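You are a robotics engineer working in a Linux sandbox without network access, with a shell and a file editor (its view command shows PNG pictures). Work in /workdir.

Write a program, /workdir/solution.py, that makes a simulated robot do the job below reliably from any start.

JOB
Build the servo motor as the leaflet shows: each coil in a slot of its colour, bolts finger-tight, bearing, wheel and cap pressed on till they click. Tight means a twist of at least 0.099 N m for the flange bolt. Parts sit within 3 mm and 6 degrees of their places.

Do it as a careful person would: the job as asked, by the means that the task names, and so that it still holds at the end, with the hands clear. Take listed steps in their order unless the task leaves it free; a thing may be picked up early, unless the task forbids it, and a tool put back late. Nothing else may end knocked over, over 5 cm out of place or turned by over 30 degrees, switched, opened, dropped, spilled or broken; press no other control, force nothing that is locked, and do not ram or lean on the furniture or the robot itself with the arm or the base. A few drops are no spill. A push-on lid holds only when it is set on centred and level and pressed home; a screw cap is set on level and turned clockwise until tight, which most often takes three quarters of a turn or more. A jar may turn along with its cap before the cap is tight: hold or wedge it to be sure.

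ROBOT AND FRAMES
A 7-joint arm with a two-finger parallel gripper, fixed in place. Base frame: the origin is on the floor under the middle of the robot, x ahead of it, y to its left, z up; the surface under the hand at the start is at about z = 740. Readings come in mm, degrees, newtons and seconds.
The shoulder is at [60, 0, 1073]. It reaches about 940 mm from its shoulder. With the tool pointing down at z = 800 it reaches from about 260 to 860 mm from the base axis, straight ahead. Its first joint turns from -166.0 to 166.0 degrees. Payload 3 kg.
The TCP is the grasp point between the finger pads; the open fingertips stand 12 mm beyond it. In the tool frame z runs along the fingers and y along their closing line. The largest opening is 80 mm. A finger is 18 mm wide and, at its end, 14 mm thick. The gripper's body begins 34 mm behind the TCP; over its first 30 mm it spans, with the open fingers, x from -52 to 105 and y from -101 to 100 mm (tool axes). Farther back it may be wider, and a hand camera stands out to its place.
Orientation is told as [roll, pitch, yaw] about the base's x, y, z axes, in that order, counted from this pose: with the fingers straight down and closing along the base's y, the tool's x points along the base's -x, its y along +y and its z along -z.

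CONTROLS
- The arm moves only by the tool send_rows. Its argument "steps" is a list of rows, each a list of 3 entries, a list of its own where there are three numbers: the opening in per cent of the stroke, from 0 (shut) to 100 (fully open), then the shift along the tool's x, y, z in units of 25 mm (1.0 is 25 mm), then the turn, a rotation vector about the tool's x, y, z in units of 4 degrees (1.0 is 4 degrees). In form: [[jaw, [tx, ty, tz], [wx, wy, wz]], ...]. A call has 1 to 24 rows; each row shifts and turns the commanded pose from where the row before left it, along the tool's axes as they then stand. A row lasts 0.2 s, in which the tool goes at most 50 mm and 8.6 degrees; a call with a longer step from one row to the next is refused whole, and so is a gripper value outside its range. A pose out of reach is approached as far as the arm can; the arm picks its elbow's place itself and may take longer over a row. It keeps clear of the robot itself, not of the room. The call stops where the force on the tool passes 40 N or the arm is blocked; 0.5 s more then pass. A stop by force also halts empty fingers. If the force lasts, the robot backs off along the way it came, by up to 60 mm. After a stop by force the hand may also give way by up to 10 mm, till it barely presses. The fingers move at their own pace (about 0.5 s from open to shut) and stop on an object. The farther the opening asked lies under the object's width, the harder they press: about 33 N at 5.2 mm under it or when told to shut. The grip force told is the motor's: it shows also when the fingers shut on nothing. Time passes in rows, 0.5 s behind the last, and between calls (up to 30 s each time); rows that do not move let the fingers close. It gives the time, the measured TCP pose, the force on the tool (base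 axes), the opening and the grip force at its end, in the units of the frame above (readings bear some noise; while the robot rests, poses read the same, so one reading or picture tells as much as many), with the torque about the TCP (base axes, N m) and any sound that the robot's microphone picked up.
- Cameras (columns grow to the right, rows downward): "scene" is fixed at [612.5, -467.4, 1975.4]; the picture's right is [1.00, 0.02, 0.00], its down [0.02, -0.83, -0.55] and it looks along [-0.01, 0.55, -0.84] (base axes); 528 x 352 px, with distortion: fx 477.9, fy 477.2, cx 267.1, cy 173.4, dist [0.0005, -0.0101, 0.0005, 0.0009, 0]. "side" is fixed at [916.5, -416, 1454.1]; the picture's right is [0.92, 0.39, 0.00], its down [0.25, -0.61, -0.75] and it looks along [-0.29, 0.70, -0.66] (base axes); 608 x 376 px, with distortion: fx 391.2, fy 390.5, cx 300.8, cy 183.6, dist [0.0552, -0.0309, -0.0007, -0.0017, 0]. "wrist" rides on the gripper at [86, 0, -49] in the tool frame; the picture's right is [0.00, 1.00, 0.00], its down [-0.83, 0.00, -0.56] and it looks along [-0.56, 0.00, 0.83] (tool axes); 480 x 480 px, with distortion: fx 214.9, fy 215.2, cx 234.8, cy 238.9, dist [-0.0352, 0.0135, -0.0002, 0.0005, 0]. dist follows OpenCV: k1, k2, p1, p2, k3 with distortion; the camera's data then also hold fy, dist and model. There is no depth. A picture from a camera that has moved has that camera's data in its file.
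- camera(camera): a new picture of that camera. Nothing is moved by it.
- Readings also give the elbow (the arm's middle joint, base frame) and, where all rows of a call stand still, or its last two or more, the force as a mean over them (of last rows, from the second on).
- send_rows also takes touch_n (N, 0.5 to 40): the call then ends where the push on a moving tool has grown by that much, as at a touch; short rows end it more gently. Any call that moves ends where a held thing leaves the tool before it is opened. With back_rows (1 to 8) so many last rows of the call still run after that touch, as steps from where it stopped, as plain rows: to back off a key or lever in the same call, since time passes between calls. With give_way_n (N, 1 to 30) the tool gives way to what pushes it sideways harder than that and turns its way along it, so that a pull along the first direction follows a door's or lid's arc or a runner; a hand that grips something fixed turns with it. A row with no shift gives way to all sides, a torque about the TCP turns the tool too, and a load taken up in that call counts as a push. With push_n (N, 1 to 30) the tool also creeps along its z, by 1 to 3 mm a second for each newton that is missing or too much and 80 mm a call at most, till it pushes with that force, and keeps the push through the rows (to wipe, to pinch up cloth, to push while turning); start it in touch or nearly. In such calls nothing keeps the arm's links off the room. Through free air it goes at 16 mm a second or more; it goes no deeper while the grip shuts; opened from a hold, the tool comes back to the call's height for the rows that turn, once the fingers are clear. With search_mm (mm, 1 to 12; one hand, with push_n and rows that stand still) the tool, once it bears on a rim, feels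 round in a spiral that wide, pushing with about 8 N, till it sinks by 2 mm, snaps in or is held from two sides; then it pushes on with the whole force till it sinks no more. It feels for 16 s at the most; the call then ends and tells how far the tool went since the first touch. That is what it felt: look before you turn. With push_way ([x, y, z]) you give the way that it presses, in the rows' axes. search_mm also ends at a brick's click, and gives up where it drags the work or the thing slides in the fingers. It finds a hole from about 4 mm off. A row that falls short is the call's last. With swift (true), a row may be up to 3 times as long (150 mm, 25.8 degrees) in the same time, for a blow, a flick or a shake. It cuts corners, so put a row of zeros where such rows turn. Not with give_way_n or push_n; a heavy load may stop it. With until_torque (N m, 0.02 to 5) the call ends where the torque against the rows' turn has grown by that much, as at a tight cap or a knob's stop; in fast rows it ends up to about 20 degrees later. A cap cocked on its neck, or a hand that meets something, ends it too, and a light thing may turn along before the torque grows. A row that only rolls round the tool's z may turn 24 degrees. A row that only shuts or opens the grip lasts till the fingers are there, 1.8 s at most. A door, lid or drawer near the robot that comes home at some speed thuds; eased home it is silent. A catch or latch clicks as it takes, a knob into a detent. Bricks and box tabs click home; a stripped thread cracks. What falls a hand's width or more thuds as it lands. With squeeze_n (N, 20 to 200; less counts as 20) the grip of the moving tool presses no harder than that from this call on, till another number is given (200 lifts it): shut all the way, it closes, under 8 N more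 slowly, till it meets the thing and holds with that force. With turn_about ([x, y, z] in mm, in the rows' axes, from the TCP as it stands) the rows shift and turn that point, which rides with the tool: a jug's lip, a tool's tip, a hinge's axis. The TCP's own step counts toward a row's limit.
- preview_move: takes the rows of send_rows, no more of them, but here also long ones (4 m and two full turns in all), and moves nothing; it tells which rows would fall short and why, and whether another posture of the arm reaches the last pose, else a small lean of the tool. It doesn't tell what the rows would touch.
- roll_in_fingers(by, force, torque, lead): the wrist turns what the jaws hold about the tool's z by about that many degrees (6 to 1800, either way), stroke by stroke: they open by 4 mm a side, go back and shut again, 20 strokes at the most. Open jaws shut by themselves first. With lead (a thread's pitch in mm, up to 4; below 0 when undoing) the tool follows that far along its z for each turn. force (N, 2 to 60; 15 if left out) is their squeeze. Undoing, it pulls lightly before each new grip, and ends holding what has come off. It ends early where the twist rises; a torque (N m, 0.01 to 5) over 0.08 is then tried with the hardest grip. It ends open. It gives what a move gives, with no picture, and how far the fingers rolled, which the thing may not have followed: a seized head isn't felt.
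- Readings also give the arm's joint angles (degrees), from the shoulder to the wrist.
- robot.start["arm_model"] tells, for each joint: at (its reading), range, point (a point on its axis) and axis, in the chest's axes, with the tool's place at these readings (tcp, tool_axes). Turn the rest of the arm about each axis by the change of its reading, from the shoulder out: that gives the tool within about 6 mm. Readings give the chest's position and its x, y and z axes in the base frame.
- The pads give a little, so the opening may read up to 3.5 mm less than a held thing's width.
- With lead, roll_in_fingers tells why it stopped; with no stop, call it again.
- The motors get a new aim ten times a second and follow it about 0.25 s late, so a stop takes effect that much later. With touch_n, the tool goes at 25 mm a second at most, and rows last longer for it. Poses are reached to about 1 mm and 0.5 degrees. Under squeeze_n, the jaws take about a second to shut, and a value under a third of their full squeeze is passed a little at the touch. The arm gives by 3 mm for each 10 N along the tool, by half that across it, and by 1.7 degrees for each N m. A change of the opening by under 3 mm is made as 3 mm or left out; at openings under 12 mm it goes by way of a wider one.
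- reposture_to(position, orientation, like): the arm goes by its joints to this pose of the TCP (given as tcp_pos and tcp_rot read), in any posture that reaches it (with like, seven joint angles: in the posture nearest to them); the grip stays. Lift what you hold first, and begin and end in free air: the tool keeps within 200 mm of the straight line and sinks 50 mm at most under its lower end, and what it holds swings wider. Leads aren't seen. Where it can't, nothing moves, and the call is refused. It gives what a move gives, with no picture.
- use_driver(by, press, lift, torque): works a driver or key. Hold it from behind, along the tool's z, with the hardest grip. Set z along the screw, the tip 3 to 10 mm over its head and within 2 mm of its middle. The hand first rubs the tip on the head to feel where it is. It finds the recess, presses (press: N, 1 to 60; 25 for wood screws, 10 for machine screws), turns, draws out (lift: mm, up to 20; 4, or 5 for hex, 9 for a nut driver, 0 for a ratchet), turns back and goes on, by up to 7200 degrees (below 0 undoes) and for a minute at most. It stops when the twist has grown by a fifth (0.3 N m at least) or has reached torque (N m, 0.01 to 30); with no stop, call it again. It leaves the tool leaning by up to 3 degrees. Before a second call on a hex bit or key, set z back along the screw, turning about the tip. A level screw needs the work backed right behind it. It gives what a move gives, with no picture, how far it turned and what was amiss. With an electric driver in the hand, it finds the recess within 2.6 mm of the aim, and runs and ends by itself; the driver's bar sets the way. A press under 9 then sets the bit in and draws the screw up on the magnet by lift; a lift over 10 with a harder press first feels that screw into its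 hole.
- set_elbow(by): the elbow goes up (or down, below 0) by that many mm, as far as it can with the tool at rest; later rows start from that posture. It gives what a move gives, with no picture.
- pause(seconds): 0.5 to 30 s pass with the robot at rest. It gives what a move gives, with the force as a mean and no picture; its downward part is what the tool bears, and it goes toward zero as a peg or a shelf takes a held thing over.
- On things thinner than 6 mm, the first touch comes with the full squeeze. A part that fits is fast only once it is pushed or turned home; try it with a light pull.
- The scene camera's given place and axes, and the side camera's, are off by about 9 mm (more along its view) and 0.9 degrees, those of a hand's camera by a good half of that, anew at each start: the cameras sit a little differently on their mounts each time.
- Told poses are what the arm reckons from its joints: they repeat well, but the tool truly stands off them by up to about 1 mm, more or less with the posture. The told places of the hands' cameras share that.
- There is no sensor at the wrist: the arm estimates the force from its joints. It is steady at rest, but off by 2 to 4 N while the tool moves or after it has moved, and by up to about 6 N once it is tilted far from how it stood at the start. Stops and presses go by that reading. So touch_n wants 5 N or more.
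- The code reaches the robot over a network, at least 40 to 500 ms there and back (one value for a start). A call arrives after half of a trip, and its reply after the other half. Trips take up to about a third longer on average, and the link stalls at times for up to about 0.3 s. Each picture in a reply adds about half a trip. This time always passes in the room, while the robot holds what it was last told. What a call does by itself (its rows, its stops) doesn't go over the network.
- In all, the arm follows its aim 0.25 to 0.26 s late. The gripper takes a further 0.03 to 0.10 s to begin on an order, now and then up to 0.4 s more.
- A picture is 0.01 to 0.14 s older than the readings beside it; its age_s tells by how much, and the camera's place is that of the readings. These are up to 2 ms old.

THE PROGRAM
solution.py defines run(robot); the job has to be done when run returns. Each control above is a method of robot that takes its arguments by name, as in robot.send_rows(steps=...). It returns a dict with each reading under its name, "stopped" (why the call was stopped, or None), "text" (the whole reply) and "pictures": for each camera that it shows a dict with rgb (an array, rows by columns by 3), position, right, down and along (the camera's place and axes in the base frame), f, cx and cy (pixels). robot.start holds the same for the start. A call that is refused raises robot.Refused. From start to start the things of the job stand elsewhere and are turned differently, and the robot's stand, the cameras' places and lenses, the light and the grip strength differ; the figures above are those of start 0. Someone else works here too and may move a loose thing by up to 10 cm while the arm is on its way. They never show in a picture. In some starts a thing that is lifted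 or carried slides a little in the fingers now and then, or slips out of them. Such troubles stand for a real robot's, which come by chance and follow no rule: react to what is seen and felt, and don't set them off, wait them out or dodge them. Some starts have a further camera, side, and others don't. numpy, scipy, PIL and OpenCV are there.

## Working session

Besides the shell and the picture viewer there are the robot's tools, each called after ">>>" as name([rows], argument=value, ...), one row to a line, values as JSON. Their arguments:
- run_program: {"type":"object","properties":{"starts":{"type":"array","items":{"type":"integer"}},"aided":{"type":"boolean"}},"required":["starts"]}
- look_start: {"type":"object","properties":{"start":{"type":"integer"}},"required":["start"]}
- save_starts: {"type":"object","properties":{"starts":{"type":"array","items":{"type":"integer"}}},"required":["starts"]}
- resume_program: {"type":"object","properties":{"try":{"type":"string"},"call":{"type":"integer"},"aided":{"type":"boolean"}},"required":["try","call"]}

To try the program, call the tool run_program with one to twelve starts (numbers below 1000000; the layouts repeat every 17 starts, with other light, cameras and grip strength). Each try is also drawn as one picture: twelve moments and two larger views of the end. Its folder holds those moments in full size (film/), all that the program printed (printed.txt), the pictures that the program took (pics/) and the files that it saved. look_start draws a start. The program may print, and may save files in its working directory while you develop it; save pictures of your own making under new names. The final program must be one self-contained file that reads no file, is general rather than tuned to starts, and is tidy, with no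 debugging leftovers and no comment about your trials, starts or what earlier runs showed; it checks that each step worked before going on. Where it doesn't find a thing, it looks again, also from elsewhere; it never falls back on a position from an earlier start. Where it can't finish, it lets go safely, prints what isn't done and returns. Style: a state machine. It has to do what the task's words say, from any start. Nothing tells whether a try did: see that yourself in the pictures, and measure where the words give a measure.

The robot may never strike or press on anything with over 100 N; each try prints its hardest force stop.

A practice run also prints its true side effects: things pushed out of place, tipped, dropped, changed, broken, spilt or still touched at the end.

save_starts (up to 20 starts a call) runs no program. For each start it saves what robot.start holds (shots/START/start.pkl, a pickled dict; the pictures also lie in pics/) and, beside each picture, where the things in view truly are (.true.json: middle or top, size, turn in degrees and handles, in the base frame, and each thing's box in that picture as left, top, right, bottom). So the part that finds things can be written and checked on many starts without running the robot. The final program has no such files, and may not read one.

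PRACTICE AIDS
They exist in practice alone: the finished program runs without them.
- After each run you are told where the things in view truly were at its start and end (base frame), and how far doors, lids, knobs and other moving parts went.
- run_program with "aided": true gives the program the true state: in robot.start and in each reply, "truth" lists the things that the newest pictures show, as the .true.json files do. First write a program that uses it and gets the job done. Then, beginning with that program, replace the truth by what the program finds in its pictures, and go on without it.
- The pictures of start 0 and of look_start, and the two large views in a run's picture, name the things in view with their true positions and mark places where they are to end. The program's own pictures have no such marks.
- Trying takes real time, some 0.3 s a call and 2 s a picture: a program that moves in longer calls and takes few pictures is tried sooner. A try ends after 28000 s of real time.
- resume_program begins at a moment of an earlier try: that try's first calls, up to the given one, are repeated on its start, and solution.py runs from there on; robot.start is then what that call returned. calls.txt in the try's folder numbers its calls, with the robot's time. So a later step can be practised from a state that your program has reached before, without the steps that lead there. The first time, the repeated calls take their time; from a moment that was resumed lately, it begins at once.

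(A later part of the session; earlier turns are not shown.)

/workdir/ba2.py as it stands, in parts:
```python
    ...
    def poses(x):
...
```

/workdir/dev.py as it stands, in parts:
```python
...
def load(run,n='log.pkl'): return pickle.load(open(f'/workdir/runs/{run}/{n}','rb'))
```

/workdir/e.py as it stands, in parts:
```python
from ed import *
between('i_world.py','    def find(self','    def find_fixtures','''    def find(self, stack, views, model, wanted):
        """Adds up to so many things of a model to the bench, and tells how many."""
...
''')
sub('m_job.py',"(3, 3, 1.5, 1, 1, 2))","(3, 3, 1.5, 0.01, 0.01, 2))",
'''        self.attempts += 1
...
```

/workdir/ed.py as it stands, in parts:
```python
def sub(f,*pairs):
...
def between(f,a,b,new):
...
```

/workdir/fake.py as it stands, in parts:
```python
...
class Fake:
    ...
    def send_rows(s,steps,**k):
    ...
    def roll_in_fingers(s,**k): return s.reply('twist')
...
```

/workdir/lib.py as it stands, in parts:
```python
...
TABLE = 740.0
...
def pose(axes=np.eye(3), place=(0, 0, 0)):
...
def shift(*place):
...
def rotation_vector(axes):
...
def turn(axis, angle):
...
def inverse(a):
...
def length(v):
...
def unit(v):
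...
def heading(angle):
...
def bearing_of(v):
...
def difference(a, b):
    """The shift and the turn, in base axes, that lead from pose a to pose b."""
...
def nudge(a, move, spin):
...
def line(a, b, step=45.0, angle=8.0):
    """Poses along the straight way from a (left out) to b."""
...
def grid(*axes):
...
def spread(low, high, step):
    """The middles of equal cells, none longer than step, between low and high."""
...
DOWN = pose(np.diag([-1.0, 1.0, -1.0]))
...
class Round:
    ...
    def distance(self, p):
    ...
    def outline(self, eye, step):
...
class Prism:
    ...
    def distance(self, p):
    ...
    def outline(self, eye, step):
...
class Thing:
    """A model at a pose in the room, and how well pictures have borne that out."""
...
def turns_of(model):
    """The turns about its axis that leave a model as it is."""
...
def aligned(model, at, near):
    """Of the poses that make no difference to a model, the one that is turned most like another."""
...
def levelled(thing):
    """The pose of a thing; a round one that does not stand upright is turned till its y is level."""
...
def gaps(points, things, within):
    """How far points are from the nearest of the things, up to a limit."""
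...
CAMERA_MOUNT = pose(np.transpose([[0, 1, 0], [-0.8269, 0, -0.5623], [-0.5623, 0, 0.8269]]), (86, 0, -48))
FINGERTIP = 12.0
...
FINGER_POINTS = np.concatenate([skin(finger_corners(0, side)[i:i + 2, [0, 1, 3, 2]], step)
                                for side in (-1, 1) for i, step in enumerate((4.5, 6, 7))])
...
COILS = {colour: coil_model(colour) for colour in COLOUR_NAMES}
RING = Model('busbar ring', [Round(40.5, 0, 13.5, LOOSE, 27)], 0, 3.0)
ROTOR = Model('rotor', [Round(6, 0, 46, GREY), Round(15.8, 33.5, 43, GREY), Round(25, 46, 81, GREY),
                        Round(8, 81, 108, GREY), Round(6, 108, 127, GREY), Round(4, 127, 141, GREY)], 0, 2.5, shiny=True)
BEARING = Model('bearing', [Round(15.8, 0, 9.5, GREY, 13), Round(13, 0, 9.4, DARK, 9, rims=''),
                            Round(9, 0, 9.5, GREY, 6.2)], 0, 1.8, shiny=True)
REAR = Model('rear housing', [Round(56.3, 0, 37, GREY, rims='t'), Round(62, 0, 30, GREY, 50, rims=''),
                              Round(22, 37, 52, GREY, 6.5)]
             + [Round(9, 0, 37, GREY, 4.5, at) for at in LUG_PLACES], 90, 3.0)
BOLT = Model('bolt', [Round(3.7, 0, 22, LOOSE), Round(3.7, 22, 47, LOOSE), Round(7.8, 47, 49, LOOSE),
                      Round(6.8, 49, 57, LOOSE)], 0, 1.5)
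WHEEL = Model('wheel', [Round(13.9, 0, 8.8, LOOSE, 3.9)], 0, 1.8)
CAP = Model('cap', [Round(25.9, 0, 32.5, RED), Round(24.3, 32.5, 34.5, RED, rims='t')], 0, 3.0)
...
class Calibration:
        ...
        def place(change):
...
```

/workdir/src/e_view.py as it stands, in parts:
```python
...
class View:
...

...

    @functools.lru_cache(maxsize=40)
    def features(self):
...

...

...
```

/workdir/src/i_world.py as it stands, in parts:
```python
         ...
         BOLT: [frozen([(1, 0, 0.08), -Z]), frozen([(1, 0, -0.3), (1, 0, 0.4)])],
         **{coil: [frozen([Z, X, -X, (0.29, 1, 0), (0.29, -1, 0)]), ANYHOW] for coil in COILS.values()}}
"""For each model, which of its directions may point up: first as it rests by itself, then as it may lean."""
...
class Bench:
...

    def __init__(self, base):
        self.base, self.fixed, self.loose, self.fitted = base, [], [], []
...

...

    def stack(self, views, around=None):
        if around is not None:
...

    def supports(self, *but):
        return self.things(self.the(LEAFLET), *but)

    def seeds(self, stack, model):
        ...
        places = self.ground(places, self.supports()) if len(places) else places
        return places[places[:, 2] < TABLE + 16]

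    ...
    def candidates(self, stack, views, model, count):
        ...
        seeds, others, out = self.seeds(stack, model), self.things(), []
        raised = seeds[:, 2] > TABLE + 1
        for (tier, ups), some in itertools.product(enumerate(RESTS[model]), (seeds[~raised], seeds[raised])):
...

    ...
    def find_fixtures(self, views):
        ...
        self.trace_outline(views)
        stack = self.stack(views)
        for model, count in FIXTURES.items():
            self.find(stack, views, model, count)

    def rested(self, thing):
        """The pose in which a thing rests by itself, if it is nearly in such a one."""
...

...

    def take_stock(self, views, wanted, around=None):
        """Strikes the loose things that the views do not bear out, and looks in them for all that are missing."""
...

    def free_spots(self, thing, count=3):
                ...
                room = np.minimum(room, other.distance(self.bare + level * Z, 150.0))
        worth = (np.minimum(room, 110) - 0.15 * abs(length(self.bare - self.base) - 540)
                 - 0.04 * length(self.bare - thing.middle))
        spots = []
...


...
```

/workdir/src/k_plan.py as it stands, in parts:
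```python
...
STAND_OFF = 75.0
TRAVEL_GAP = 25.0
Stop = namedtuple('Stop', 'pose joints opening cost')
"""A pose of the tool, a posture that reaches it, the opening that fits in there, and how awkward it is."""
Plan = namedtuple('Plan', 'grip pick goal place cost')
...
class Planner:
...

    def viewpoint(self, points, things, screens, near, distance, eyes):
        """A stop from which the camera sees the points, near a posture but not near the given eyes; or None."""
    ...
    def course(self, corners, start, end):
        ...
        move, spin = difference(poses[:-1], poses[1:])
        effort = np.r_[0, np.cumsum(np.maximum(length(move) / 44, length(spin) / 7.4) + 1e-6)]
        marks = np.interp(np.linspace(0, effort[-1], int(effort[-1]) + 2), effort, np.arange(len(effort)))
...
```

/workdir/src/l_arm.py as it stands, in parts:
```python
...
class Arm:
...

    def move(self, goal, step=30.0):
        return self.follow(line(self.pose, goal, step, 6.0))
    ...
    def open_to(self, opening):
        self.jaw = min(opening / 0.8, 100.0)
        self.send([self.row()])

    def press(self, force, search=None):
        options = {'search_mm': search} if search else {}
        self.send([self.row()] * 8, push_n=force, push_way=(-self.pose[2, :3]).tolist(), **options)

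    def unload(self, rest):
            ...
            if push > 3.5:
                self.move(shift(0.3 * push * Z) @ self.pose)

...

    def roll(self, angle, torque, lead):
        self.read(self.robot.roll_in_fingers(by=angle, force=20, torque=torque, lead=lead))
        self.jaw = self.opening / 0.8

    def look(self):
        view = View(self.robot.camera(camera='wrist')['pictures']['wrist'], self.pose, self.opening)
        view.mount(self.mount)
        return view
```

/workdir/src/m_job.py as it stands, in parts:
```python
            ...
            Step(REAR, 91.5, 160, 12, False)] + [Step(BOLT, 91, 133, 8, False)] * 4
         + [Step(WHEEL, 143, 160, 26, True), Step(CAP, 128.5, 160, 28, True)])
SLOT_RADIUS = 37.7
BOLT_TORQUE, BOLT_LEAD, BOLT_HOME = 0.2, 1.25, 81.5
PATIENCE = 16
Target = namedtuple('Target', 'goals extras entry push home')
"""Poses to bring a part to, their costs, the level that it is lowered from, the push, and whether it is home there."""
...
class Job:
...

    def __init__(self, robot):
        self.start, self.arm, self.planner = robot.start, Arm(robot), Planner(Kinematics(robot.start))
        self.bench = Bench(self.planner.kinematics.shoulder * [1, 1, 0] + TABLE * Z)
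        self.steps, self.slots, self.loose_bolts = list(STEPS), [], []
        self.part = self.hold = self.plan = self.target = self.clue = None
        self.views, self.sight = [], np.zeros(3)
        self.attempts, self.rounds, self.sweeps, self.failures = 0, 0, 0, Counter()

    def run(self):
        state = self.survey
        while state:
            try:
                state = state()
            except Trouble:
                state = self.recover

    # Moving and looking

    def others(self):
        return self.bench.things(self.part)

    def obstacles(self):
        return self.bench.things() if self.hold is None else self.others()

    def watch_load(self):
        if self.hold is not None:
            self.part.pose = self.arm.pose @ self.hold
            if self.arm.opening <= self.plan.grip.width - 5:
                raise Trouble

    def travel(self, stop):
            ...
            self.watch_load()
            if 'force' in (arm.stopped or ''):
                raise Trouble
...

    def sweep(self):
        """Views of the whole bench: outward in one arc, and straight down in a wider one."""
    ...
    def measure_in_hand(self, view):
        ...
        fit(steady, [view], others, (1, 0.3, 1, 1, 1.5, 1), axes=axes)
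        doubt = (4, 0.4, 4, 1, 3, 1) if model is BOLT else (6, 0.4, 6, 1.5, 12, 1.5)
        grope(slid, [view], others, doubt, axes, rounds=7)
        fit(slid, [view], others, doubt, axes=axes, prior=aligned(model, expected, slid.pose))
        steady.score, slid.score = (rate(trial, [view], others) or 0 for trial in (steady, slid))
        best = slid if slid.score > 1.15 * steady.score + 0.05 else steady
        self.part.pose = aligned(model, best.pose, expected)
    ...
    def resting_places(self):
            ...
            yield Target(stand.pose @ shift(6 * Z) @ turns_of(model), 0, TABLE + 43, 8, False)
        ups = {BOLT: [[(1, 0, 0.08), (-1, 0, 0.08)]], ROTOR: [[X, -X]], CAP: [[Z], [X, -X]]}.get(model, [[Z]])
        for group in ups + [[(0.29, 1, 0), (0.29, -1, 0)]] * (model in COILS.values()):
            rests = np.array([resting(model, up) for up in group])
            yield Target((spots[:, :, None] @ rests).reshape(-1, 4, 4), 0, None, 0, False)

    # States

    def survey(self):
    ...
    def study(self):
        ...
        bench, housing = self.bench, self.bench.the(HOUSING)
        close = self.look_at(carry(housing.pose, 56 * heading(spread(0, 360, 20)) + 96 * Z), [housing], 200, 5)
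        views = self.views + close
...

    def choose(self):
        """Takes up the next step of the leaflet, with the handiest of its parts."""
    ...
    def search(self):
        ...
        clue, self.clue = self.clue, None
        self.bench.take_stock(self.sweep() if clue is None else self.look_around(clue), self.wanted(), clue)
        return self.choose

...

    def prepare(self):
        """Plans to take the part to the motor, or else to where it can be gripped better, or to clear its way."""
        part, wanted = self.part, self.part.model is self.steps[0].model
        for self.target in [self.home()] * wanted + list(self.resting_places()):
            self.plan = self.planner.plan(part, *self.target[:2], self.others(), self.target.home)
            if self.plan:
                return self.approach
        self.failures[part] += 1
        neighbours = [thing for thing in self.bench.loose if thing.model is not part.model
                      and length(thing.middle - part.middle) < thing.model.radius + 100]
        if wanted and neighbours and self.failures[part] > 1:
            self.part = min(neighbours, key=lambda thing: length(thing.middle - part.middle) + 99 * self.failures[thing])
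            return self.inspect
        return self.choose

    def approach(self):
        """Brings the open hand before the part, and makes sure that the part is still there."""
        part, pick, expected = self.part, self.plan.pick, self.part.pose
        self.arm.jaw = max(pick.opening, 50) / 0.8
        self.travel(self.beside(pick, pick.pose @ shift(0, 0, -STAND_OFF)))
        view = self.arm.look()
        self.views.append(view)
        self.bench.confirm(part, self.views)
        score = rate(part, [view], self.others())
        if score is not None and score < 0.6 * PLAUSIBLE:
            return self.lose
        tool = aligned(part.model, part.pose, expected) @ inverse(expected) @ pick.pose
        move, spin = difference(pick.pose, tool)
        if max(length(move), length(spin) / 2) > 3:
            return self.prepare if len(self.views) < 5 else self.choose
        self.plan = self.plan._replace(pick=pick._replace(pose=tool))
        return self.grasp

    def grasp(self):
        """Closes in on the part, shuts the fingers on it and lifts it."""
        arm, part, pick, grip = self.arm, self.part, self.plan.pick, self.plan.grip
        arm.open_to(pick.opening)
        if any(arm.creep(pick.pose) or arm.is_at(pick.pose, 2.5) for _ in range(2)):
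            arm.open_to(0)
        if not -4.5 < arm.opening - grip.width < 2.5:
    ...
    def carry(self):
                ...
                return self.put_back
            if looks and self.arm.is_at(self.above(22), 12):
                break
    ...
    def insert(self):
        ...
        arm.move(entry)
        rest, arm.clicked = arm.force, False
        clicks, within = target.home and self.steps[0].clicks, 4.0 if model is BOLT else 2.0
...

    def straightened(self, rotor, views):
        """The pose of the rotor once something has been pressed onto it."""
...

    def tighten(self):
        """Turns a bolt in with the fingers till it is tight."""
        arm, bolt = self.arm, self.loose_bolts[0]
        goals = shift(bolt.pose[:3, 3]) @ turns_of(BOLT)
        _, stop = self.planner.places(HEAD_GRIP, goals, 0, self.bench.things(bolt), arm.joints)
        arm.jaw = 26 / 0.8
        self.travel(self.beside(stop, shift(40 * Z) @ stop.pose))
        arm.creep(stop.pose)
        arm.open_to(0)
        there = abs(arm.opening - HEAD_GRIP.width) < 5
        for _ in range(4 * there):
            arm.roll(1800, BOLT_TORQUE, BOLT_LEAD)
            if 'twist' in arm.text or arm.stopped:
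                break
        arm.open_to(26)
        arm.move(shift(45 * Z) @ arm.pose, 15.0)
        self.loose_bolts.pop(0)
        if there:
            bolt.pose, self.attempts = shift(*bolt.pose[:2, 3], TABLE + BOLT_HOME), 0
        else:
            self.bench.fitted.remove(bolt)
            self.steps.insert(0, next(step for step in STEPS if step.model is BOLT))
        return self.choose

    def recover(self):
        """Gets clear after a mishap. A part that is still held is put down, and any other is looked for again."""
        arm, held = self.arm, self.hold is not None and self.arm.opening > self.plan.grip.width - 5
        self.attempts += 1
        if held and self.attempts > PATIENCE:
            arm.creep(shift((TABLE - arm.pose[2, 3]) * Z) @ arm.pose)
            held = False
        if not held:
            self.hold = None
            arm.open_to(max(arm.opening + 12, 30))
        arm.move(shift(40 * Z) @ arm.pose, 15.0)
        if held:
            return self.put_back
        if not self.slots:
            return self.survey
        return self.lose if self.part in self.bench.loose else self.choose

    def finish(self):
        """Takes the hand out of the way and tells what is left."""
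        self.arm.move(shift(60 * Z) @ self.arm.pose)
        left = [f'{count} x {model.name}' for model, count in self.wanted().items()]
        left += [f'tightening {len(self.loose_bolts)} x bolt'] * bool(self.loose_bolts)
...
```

```bash
cd /workdir; cat > q.py <<'E'
from ed import *
sub('i_world.py',"(0.29, 1, 0), (0.29, -1, 0)","(0.35, 1, 0), (0.35, -1, 0)")
sub('e_view.py',"maxsize=40","maxsize=24")
between('l_arm.py',"    def __init__","    def move(",'''    def __init__(self, robot):
        self.robot, self.mount, self.jaw, self.clicked = robot, CAMERA_MOUNT, 100.0, False
        self.read(robot.start)

    def read(self, reply, asked=None):
        """Takes in a reply. Rows go on from the motors' aim, which is reckoned from poses asked for and measured."""
        self.pose = pose(Rotation.from_euler('xyz', reply['tcp_rot'], degrees=True).as_matrix(), reply['tcp_pos']) @ DOWN
        self.joints, self.force = np.array(reply['joint angles']), np.array(reply['contact_force'])
        self.opening, self.stopped = reply['grip_width'], reply.get('stopped') or ''
        self.clicked |= any(sound in str(reply.get('heard')) for sound in ('snap', 'click'))
        if asked is None or self.stopped or not self.is_at(asked, 1.6):
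            self.aim, self.samples = self.pose, 1
        else:
            self.samples = min(self.samples + 1, 4)
            self.aim = nudge(asked, *np.divide(difference(asked, self.pose), self.samples))

    def row(self, step=np.eye(4)):
        return [float(self.jaw), (step[:3, 3] / 25).tolist(), (rotation_vector(step[:3, :3]) / 4).tolist()]

    def follow(self, poses, **options):
        """Goes through the poses, and tells whether the tool got to the last."""
        for i in range(0, len(poses), 23):
            some = poses[i:i + 23]
            rows = [self.row(step) for step in inverse(np.concatenate([self.aim[None], some[:-1]])) @ some]
            self.read(self.robot.send_rows(steps=rows + [self.row()], **options), some[-1])
            if self.stopped or not self.is_at(some[-1]):
                return False
        return True

''')
sub('l_arm.py',"self.send([self.row()])","self.read(self.robot.send_rows(steps=[self.row()]), self.aim)",
"self.send([self.row()] * 8, push_n=force, push_way=(-self.pose[2, :3]).tolist(), **options)",
"self.read(self.robot.send_rows(steps=[self.row()] * 8, push_n=force, push_way=(-self.pose[2, :3]).tolist(),\n                                       **options))",
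"force=20","force=40",
"self.move(shift(0.3 * push * Z) @ self.pose)","self.move(shift(0.3 * push * Z) @ self.aim)")
sub('k_plan.py',"length(move) / 44, length(spin) / 7.4","length(move) / 44, length(spin) / 7.0")

# bench
between('i_world.py',"    def stack(self","    def supports",'''    def stack(self, views, around):
        """The views laid over each other above the whole bench, or else around a place and from its level up."""
        if around is not None:
            return Stack(views, self.things(), shift(around), (440, 440))
        middle, sides, angle = cv2.minAreaRect(self.outline.corners[:, :2].astype(np.float32))
        return Stack(views, self.things(), shift(*middle, TABLE) @ turn(Z, angle), np.add(sides, 80))

''')
sub('i_world.py',"stack = self.stack(views)\n","stack = self.stack(views, None)\n",
"return places[places[:, 2] < TABLE + 16]","return places[abs(places[:, 2] - stack.frame[2, 3] - 7.5) < 8.5]",
"raised = seeds[:, 2] > TABLE + 1","raised = seeds[:, 2] > stack.frame[2, 3] + 1")
between('i_world.py',"    def rested(","    def take_stock",'''    def rested(self, thing, eye):
        """The nearest pose in which a thing would rest by itself, on the same line of sight."""
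        at, ground = levelled(thing), self.ground(thing.middle[None], self.supports(*self.loose))[0, 2]
        up = max(RESTS[thing.model][0], key=lambda up: at[2, :3] @ up)
        level = shift(thing.middle) @ upright(at[:3, :3] @ up) @ shift(-thing.middle) @ at
        drop, sight = carry(level, thing.model.shell)[:, 2].min() - ground, unit(eye - thing.middle)
        return shift(-drop * sight / max(sight[2], 0.5)) @ level

    def leans(self, thing):
        move, spin = difference(levelled(thing), self.rested(thing, thing.middle + Z))
        return length(spin) > 3 or abs(move[2]) > 3

    def confirm(self, thing, views):
        """Fits a loose thing to new views, at rest and freely, and tells how well they bear it out.

        It is not likely to reach into other things, nor to lean where there is nothing to lean on.
        """
        others, model = self.things(thing), thing.model

        def trial(start, doubt, worth):
            out = Thing(model, start)
            grope(out, views, others, doubt)
            fit(out, views, others, doubt)
            out.score, points = rate(out, views, others), carry(out.pose, model.shell)
            room = gaps(points, others, 9.0).min()
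            worth *= 1 - 0.5 * ramp(-min(room, points[:, 2].min() - TABLE), 1.5, 4.5)
            return worth * (out.score or 0) * (0.7 if room > 6 and self.leans(out) else 1), out

        def best():
            return max(trials, key=lambda pair: pair[0])[1]

        def turned(start, axis, angle):
            return start @ shift(model.middle) @ turn(axis, angle) @ shift(-model.middle)

        if not views:
            return None
        flips = [] if thing.tilt < 8 or model in (RING, BEARING, WHEEL) else [X, Y, Z] if model.period else [X]
        starts = [thing.pose] + [turned(thing.pose, axis, 180) for axis in flips]
        trials = [trial(start, (3, 3, 3, 7, 7, 8), 0.96 if i else 1.0) for i, start in enumerate(starts)]
        trials += [trial(self.rested(guess, views[-1].eye), (4, 4, 0.1, 0.1, 0.1, 8), 1.15) for guess in (thing, best())]
        if self.leans(best()) or (best().score or 0) < 1.5 * PLAUSIBLE:
            trials += [trial(turned(start, way, 14), (4, 4, 4, 9, 9, 12), 0.95) for start in starts for way in (X, Y, -X, -Y)]
            trials += [trial(self.rested(best(), views[-1].eye), (4, 4, 0.1, 0.1, 0.1, 8), 1.15)]
        if (best().score or 0) > 0.8 * PLAUSIBLE:
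            thing.pose, thing.score = best().pose, best().score
        return best().score

''')
sub('i_world.py','''        worth = (np.minimum(room, 110) - 0.15 * abs(length(self.bare - self.base) - 540)
                 - 0.04 * length(self.bare - thing.middle))''','''        off = abs(length(self.bare - self.base) - 530)
        worth = np.minimum(room, 110) - 0.15 * off - np.maximum(off - 110, 0) - 0.04 * length(self.bare - thing.middle)''')

sub('k_plan.py',"    def viewpoint(",'''    def rake(self, thing, things):
        """A stop for the shut fingers behind a thing, and the way to draw it from there into the open; or None."""
        shell, ways = carry(thing.pose, thing.model.shell[::5]), heading(np.arange(0, 360, 20))
        snags = gaps(shell + (ways[:, None] * spread(0, RAKE, 10)[:, None])[:, :, None], things, 5.0).min((1, 2))
        room = gaps(thing.middle + RAKE * ways[:, None] + [0 * Z, 45 * Z], things, 100.0).min(1)
        room[snags < min(gaps(shell, things, 5.0).min(), 0) - 1] = -np.inf
        ends = carry(thing.pose, np.outer((0.15, 0.5, 0.9), thing.model.height * Z)) * [1, 1, 0] + shell[:, 2].min() * Z
        way, end, back, level, yaw, tilt = grid(np.argsort(-room)[:5], range(3), (18, 24, 31, 40), (2.5, 11),
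                                                range(0, 360, 45), (0, 25, 45)).T
        way, end = way.astype(int), end.astype(int)
        tips = ends[end] - back[:, None] * ways[way] + (level + 9 * np.sin(np.radians(tilt)))[:, None] * Z
        tools = shift(tips) @ turn(Z, bearing_of(ways[way]) + yaw) @ turn(Y, tilt) @ shift(FINGERTIP * Z) @ DOWN
        bite = -np.min([thing.distance(carry(shift(along * ways[way]) @ tools, FINGER_POINTS[::2]), 1.0).min(1)
                        for along in (5, 9, 13, 17)], 0)
        cost = np.where(bite > 1.5, -0.25 * room[way] - 3 * np.minimum(bite, 4), np.inf)
        for along in (RAKE, RAKE / 2, 0):
            left = np.flatnonzero(np.isfinite(cost))
            more, joints = self.appraise(shift(along * ways[way[left]]) @ tools[left], 0, things + [thing] * (not along),
                                         corridor=not along)
            cost[left] += more / 2
        if not np.isfinite(cost.min()):
            return None
        i = cost[left].argmin()
        return Stop(tools[left[i]], joints[i], 0, cost.min()), RAKE * ways[way[left[i]]]

    def viewpoint(''',"TRAVEL_GAP = 25.0\n","TRAVEL_GAP = 25.0\nRAKE = 55.0\n")

# job
sub('m_job.py',"Step(WHEEL, 143,","Step(WHEEL, 148,","Step(WHEEL, 148, 160,","Step(WHEEL, 148, 161,",
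"if 'force' in (arm.stopped or ''):","if 'force' in arm.stopped:",
"PATIENCE = 16\n","PATIENCE, AWKWARD = 16, 28.0\n",
"self.part = self.hold = self.plan = self.target = self.clue = None","self.part = self.hold = self.plan = self.target = self.clue = self.stroke = None",
"self.views, self.sight = [], np.zeros(3)","self.views, self.sight, self.seated = [], np.zeros(3), False",
"            except Trouble:\n                state = self.recover","            except (Trouble, self.arm.robot.Refused):\n                self.mishaps += 1\n                state = self.recover if self.mishaps < 4 * PATIENCE else self.report",
"self.attempts, self.rounds, self.sweeps, self.failures = 0, 0, 0, Counter()","self.attempts, self.rounds, self.mishaps, self.sweeps, self.failures = 0, 0, 0, 0, Counter()",
'''        doubt = (4, 0.4, 4, 1, 3, 1) if model is BOLT else (6, 0.4, 6, 1.5, 12, 1.5)
''','''        doubt = ((4, 0.4, 4, 1, 3, 1) if model is BOLT else (6, 2.5, 6, 5, 12, 3) if model in COILS.values()
                 else (6, 0.4, 6, 1.5, 12, 1.5))
''',
"best = slid if slid.score > 1.15 * steady.score + 0.05 else steady","best = slid if slid.score > (1.1 + 0.025 * length(slid.middle - steady.middle)) * steady.score + 0.05 else steady",
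'''    def sweep(self):''','''    def look_at_motor(self, count):
        housing = self.bench.the(HOUSING)
        return self.look_at(carry(housing.pose, 56 * heading(spread(0, 360, 20)) + 96 * Z), [housing], 200, count)

    def look_for(self, model, clue):
        """Looks for missing parts around a clue, or else all over the bench; and for those of a model on the motor."""
        bench, motor = self.bench, self.bench.the(HOUSING).pose[:3, 3]
        clue = None if clue is None else clue * [1, 1, 0] + TABLE * Z
        bench.take_stock(self.sweep() if clue is None else self.look_around(clue), self.wanted(), clue)
        views = []
        for level in MOTOR_LEVELS * int(clue is None or length(clue - motor) < 130):
            if self.missing(model):
                views = views or self.look_at_motor(4)
                bench.find(bench.stack(views, motor + level * Z), views, model, 1)

    def sweep(self):''',
"close = self.look_at(carry(housing.pose, 56 * heading(spread(0, 360, 20)) + 96 * Z), [housing], 200, 5)","close = self.look_at_motor(5)",
"SLOT_RADIUS = 37.7\n","SLOT_RADIUS, MOTOR_LEVELS = 37.7, (126, 108, 48)\n",
'''    def choose(self):''','''    def missing(self, model):
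        return self.wanted()[model] > sum(thing.model is model for thing in self.bench.loose)

    def choose(self):''',
'''        self.bench.take_stock(self.sweep() if clue is None else self.look_around(clue), self.wanted(), clue)
''','''        self.look_for(self.steps[0].model, clue)
''',
"if looks and self.arm.is_at(self.above(22), 12):","if looks and self.arm.is_at(self.above(22), 5):",
"        arm.open_to(pick.opening)\n        if any(","        arm.open_to(pick.opening)\n        arm.clicked = self.seated = False\n        if any(",
)
between('m_job.py',"        ups = {BOLT","    # States",'''        ups = {BOLT: [[(1, 0, 0.08), (-1, 0, 0.08)]], ROTOR: [[X, -X]], CAP: [[Z], [X, -X]]}.get(model, [[Z]])
        for group in ups + [RESTS[model][0][1:]] * (model in COILS.values()):
            goals = (spots[:, :, None] @ np.array([resting(model, up) for up in group])).reshape(-1, 4, 4)
            outward = (goals[:, :3, 2] * unit((goals[:, :3, 3] - self.bench.base) * [1, 1, 0])).sum(1)
            yield Target(goals, 8 * (outward - outward.min()), None, 0, False)

''')
between('m_job.py',"    def prepare(","    def approach(",'''    def prepare(self):
        """Plans to take the part to the motor, or else to where it can be gripped better, or to clear its way."""
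        part, others, wanted = self.part, self.others(), self.part.model is self.steps[0].model
        unsure = part.model is BOLT and self.bench.leans(part) and self.attempts < PATIENCE / 2
        for self.target in [self.home()] * int(wanted and not unsure) + list(self.resting_places()):
            self.plan = self.planner.plan(part, *self.target[:2], others, self.target.home)
            if self.plan:
                break
        ease = AWKWARD - 2 * self.attempts - (self.plan.grip.cost + self.plan.pick.cost if self.plan else np.inf)
        if ease < 0 and part.middle[2] < TABLE + 26 and (self.attempts % 3 or not self.plan):
            self.stroke = self.planner.rake(part, others)
            if self.stroke and gaps(part.middle[None], others, 60.0)[0] < 60:
                return self.rake
        if self.plan:
            return self.approach
        self.failures[part] += 1
        neighbours = [thing for thing in self.bench.loose if thing.model is not part.model
                      and length(thing.middle - part.middle) < thing.model.radius + 100]
        if wanted and neighbours and self.failures[part] > 1:
            self.part = min(neighbours, key=lambda thing: length(thing.middle - part.middle) + 99 * self.failures[thing])
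            return self.inspect
        return self.choose

    def rake(self):
        """Draws a part that is hemmed in into the open with the shut fingers."""
        arm, (stop, way) = self.arm, self.stroke
        arm.open_to(0)
        self.travel(self.beside(stop, stop.pose @ shift(0, 0, -STAND_OFF)))
        if arm.creep(stop.pose) or arm.is_at(stop.pose, 2.5):
            arm.follow(line(arm.pose, shift(way) @ stop.pose, 5.0), touch_n=14.0)
            arm.move(shift(-3 * unit(way)) @ arm.pose)
        arm.move(arm.pose @ shift(0, 0, -STAND_OFF), 15.0)
        return self.lose

''')
between('m_job.py',"        rest, arm.clicked = arm.force, False","    def straightened(",'''        rest, tries = arm.force, self.failures[self.part]
        clicks, within = target.home and self.steps[0].clicks, 4.0 if model is BOLT else 2.0

        def short():
            self.watch_load()
            return arm.pose[2, 3] - place[2, 3]

        arm.creep(shift((-2.5 if target.push else -8) * Z) @ place, 7.0)
        if clicks:
            arm.press(target.push, (3, 5)[tries % 2] if short() > 4 and (tries or model is WHEEL) else None)
        for search in (None, 3, 5):
            if target.push and not clicks and short() > within - 0.6:
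                arm.press(target.push, search)
        self.seated = (short() < within and length((arm.pose - place)[:2, 3]) < 7) or (clicks and arm.clicked)
        arm.unload(rest)
        if self.seated or not target.push:
            return self.release
        self.failures[self.part] += 1
        arm.move(shift((entry[2, 3] + 22 - arm.pose[2, 3]) * Z) @ arm.pose, 12.0)
        self.watch_load()
        return self.carry if self.failures[self.part] % 4 and target.home else self.put_back

    def release(self):
        """Lets go of the part and draws back."""
        arm = self.arm
        self.watch_load()
        arm.open_to(self.plan.place.opening)
        self.hold = None
        if self.part.model is BOLT:
            arm.open_to(24)
        arm.move(arm.pose @ shift(0, 0, -25), 10.0)
        arm.jaw = max(arm.jaw, 70.0)
        arm.move(arm.pose @ shift(0, 0, 25 - STAND_OFF))
        return self.check if self.target.home else self.choose

    def check(self):
        """Makes sure that the part sits in its place: it is seen there, or it was felt there and is nowhere else."""
        part, others, clicks = self.part, self.others(), self.steps[0].clicks
        seat = min(self.seats(), key=lambda seat: length(seat[:3, 3] - part.pose[:3, 3]))
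        seat, self.views = aligned(part.model, seat, part.pose), [self.arm.look()]
        part.pose = seat
        for more in (part.model in (ROTOR, BEARING, REAR, BOLT) or not self.seated, 2):
            self.views += self.look_at_thing(part, more, [view.eye for view in self.views])
            part.pose, doubt = seat, (1, 1, 1, 1.5, 1.5, 1.5)
            grope(part, self.views, others, doubt)
            fit(part, self.views, others, doubt, prior=aligned(part.model, seat, part.pose))
            move, spin = difference(aligned(part.model, seat, part.pose), part.pose)
            part.score = rate(part, self.views, others) or 0
            seen = part.score > 1.3 * PLAUSIBLE and length(move) < 4 and length(spin) < 6
            if seen:
                break
        if not seen or part.model not in (ROTOR, REAR):
            part.pose = seat
        if not seen and not (clicks and self.arm.clicked):
            self.bench.loose.remove(part)
            self.bench.fitted.append(part)
            try:
                self.look_for(part.model, part.middle)
            finally:
                self.bench.fitted.remove(part)
            if not self.seated or not self.missing(part.model):
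                return self.choose
            self.bench.loose.append(part)
        return self.push_home if clicks and not self.arm.clicked else self.accept

    def push_home(self):
        """Presses with the fingertips on a part that has not clicked while it was held."""
        arm, part = self.arm, self.part
        grip = Grip(shift(0, 0, part.model.height + FINGERTIP) @ DOWN, 14, 0, True)
        _, stop = self.planner.places(grip, part.pose @ turns_of(part.model), 0, self.others(), arm.joints)
        arm.jaw = 15 / 0.8
        self.travel(self.beside(stop, shift(40 * Z) @ stop.pose))
        arm.creep(shift(-3 * Z) @ stop.pose)
        arm.press(30)
        if not arm.clicked:
            arm.move(shift(-2 * Z) @ arm.pose)
        home = arm.clicked or abs(arm.pose[2, 3] - stop.pose[2, 3]) < 2
        arm.move(shift(55 * Z) @ arm.pose, 15.0)
        return self.accept if home else self.choose

    def accept(self):
        """Ticks off the step."""
        bench, part = self.bench, self.part
        bench.loose.remove(part)
        bench.fitted.append(part)
        if part.model in (BEARING, REAR):
            bench.the(ROTOR).pose = self.straightened(bench.the(ROTOR), self.views)
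        self.loose_bolts += [part] * (part.model is BOLT)
        self.steps.pop(0)
        self.attempts = 0
        return self.choose

''')
between('m_job.py',"    def tighten(","    def finish(",'''    def tighten(self):
        """Turns a bolt in with the fingers till it is down and tight."""
        arm, bolt = self.arm, self.loose_bolts[0]
        goals = shift(bolt.pose[:3, 3]) @ turns_of(BOLT)
        _, stop = self.planner.places(HEAD_GRIP, goals, 0, self.bench.things(bolt), arm.joints)
        arm.jaw = 26 / 0.8
        self.travel(self.beside(stop, shift(40 * Z) @ stop.pose))
        arm.creep(stop.pose)
        arm.open_to(0)
        there, tight, rolled = abs(arm.opening - HEAD_GRIP.width) < 5, False, 0.0
        thread = bolt.pose[2, 3] - TABLE - BOLT_HOME
        for torque in BOLT_TORQUES * int(there):
            rolled += arm.roll(1800, torque, BOLT_LEAD)
            depth = min(rolled / 360 * BOLT_LEAD, thread)
            tight = 'twist' in arm.stopped and (depth > thread - 3 or torque < BOLT_TORQUES[0])
            if tight:
                break
            arm.creep(pose(arm.pose[:3, :3], stop.pose[:3, 3] - depth * Z))
        arm.open_to(26)
        arm.move(shift(45 * Z) @ arm.pose, 15.0)
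        self.loose_bolts.pop(0)
        if not there:
            self.bench.fitted.remove(bolt)
            self.steps.insert(0, next(step for step in STEPS if step.model is BOLT))
            return self.choose
        bolt.pose = shift(*bolt.pose[:2, 3], TABLE + BOLT_HOME)
        self.loose_bolts += [bolt] * (not tight)
        self.attempts = 0 if tight else self.attempts + 2
        return self.choose

    def recover(self):
        """Gets clear after a mishap. A part that is still held is put down, and any other is looked for again."""
        arm, carried = self.arm, self.hold is not None
        held = carried and arm.opening > self.plan.grip.width - 5
        self.attempts += 1
        if held and self.attempts > PATIENCE:
            arm.creep(shift((TABLE - arm.pose[2, 3]) * Z) @ arm.pose)
            held = False
        if not held:
            self.hold = None
            arm.open_to(max(arm.opening + 12, 30))
        arm.move(shift(40 * Z) @ arm.pose, 15.0)
        if held:
            return self.put_back
        if not self.slots:
            return self.survey
        if carried and self.target.home and length((self.part.pose - self.plan.goal)[:2, 3]) < 12:
            return self.check
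        return self.lose if self.part in self.bench.loose else self.choose

''')
sub('m_job.py',"BOLT_TORQUE, BOLT_LEAD, BOLT_HOME = 0.2, 1.25, 81.5","BOLT_TORQUES, BOLT_LEAD, BOLT_HOME = (0.2, 0.2, 0.2, 0.2, 0.14, 0.14), 1.25, 82.5",
'''        """Takes the hand out of the way and tells what is left."""
        self.arm.move(shift(60 * Z) @ self.arm.pose)
''','''        """Takes the hand out of the way."""
        self.arm.move(shift(60 * Z) @ self.arm.pose)
        return self.report

    def report(self):
        """Tells what is left to do."""
''')
between('l_arm.py',"    def roll(","    def look(",'''    def roll(self, angle, torque, lead):
        """Turns what is between the fingers, and tells how far they rolled."""
        reply = self.robot.roll_in_fingers(by=angle, force=40, torque=torque, lead=lead)
        self.read(reply)
        self.jaw = self.opening / 0.8
        return reply['fingers rolled']

''')
E
python3 q.py; sh build.sh; python3 - <<'E'
import pickle
D=pickle.load(open('/workdir/runs/012_start13/log.pkl','rb'));print(list(D['start']))
E
grep -n "roll" runs/012_start13/calls.txt | head -2; cat fake.py
```

```text
['stopped', 'text', 'time', 'tcp_pos', 'tcp_rot', 'contact_force', 'moment', 'grip_width', 'grasp_force', 'joint angles', 'elbow', 'chest position', 'chest axes', 'truth', 'pictures', 'arm_model']
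499:499 1111.1 s roll_in_fingers
500:500 1179.6 s roll_in_fingers
"kinematic stand-in for the robot, to shake out plain errors; pictures are not real"
import sys,os;sys.path.insert(0,'/workdir');os.makedirs('/tmp/fk',exist_ok=True);os.chdir('/tmp/fk')
exec(open('/workdir/solution.py').read())
s=int(sys.argv[1]);L=pickle.load(open(f'/workdir/runs/009_start{s}/log.pkl','rb'))
MODELS={m.name:m for m in [HOUSING,LEAFLET,TRAY,RACK,POST,STAND,REAR,CAP,RING,ROTOR,BEARING,WHEEL,BOLT,*COILS.values()]}
class Fake:
    Refused=KeyError
    def __init__(s):
        s.start=L['start'];s.K=Kinematics(s.start);s.q=np.array(s.start['joint angles']);s.T=pose(DOWN[:3,:3],s.start['tcp_pos']);s.t=0;s.w=80;s.worst=0
    def reply(s,text=''): return dict(tcp_pos=s.T[:3,3].tolist(),tcp_rot=Rotation.from_matrix((s.T@DOWN)[:3,:3]).as_euler('xyz',degrees=True),contact_force=[0,0,0],grip_width=s.w,stopped=None,text=text,time=s.t,**{'joint angles':s.q})
    def send_rows(s,steps,**k):
        assert len(steps)<=24
        for j,m,w in steps:
            assert length(np.array(m))<=2 and length(np.array(w))*4<=8.6 and 0<=j<=100,(j,m,w)
            s.T=s.T@pose(rotation(np.array(w)*4),np.array(m)*25);q,ok=s.K.solve(s.T[None],s.q,False);s.q=q[0];s.t+=.2
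            if not ok[0]: log('   SHORT',s.q)
            s.w=j*.8 if j else (JOB.plan.grip.width-.7 if JOB.part else 13)
        s.t+=.7;return s.reply('heard: snap' if 'push_n' in k else '')
    def reposture_to(s,position,orientation,like):
        q=s.K.solve(s.T[None],like,False)[0][0];P=s.K.forward(s.q+np.linspace(0,1,9)[:,None]*(q-s.q))[0];log('   REPO',abs(q-s.q).max().round(),'dev',length(P[:,:3,3]-P[0,:3,3]).max().round());s.q=q;s.t+=2;return s.reply()
    def roll_in_fingers(s,**k): return s.reply('twist')
    def camera(s,camera): return dict(pictures=dict(wrist=L['views'][3]))
def survey(J):
    B=J.bench;V=[View(p,p['tool'],p['w']) for p in L['views']]
    for v in V: v.mount(CAMERA_MOUNT)
    J.sweep();B.trace_outline(V)
    for n,p,c in pickle.load(open(f'/tmp/w{s}.pkl','rb')): t=Thing(MODELS[n],p,score=c);(B.fixed if t.model in (HOUSING,LEAFLET,TRAY,RACK,POST,STAND) else B.loose).append(t)
    H=B.the(HOUSING);H.pose=shift(*H.pose[:2,3],TABLE)@turn(Z,bearing_of(H.pose[:3,0]));J.slots=read_slots(H,V[-5:],[]);J.look_at(carry(H.pose, 56 * heading(spread(0, 360, 20)) + 96 * Z), [H], 200, 5);return J.choose
Job.survey=survey;_fit=fit;fit=lambda *a,**k:np.ones(6);grope=lambda *a,**k:None;rate=lambda *a:.5
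def DEV(J):
    global JOB;JOB=J
run(Fake())
```

```bash
cd /workdir && ls && wc -l src/*.py && cat build.sh
```

```text
a.py
ba.py
ba2.py
build.sh
dev.py
e.py
e1.py
e2.py
e3.py
e4.py
e5.py
e6.py
e7.py
e8.py
ed.py
exp.py
fake.py
lg.sh
lib.py
log.txt
meas.py
od.py
par.sh
pics
pl.py
q.py
runs
shots
solution.py
src
st0.py
start0
t.py
t2.py
v
xlib.py
   108 src/a_base.py
    65 src/b_kin.py
   218 src/c_solids.py
    52 src/d_hand.py
    44 src/d_models.py
   100 src/e_view.py
    74 src/f_calib.py
   135 src/g_fit.py
   127 src/h_search.py
   232 src/i_world.py
    79 src/j_grips.py
   186 src/k_plan.py
    84 src/l_arm.py
   545 src/m_job.py
    71 src/z_dev.py
  2120 total
cd /workdir; cat src/[a-y]_*.py > lib.py; cat lib.py src/z_dev.py > solution.py; [ -n "$1" ] && echo "$1" >> solution.py; true
```

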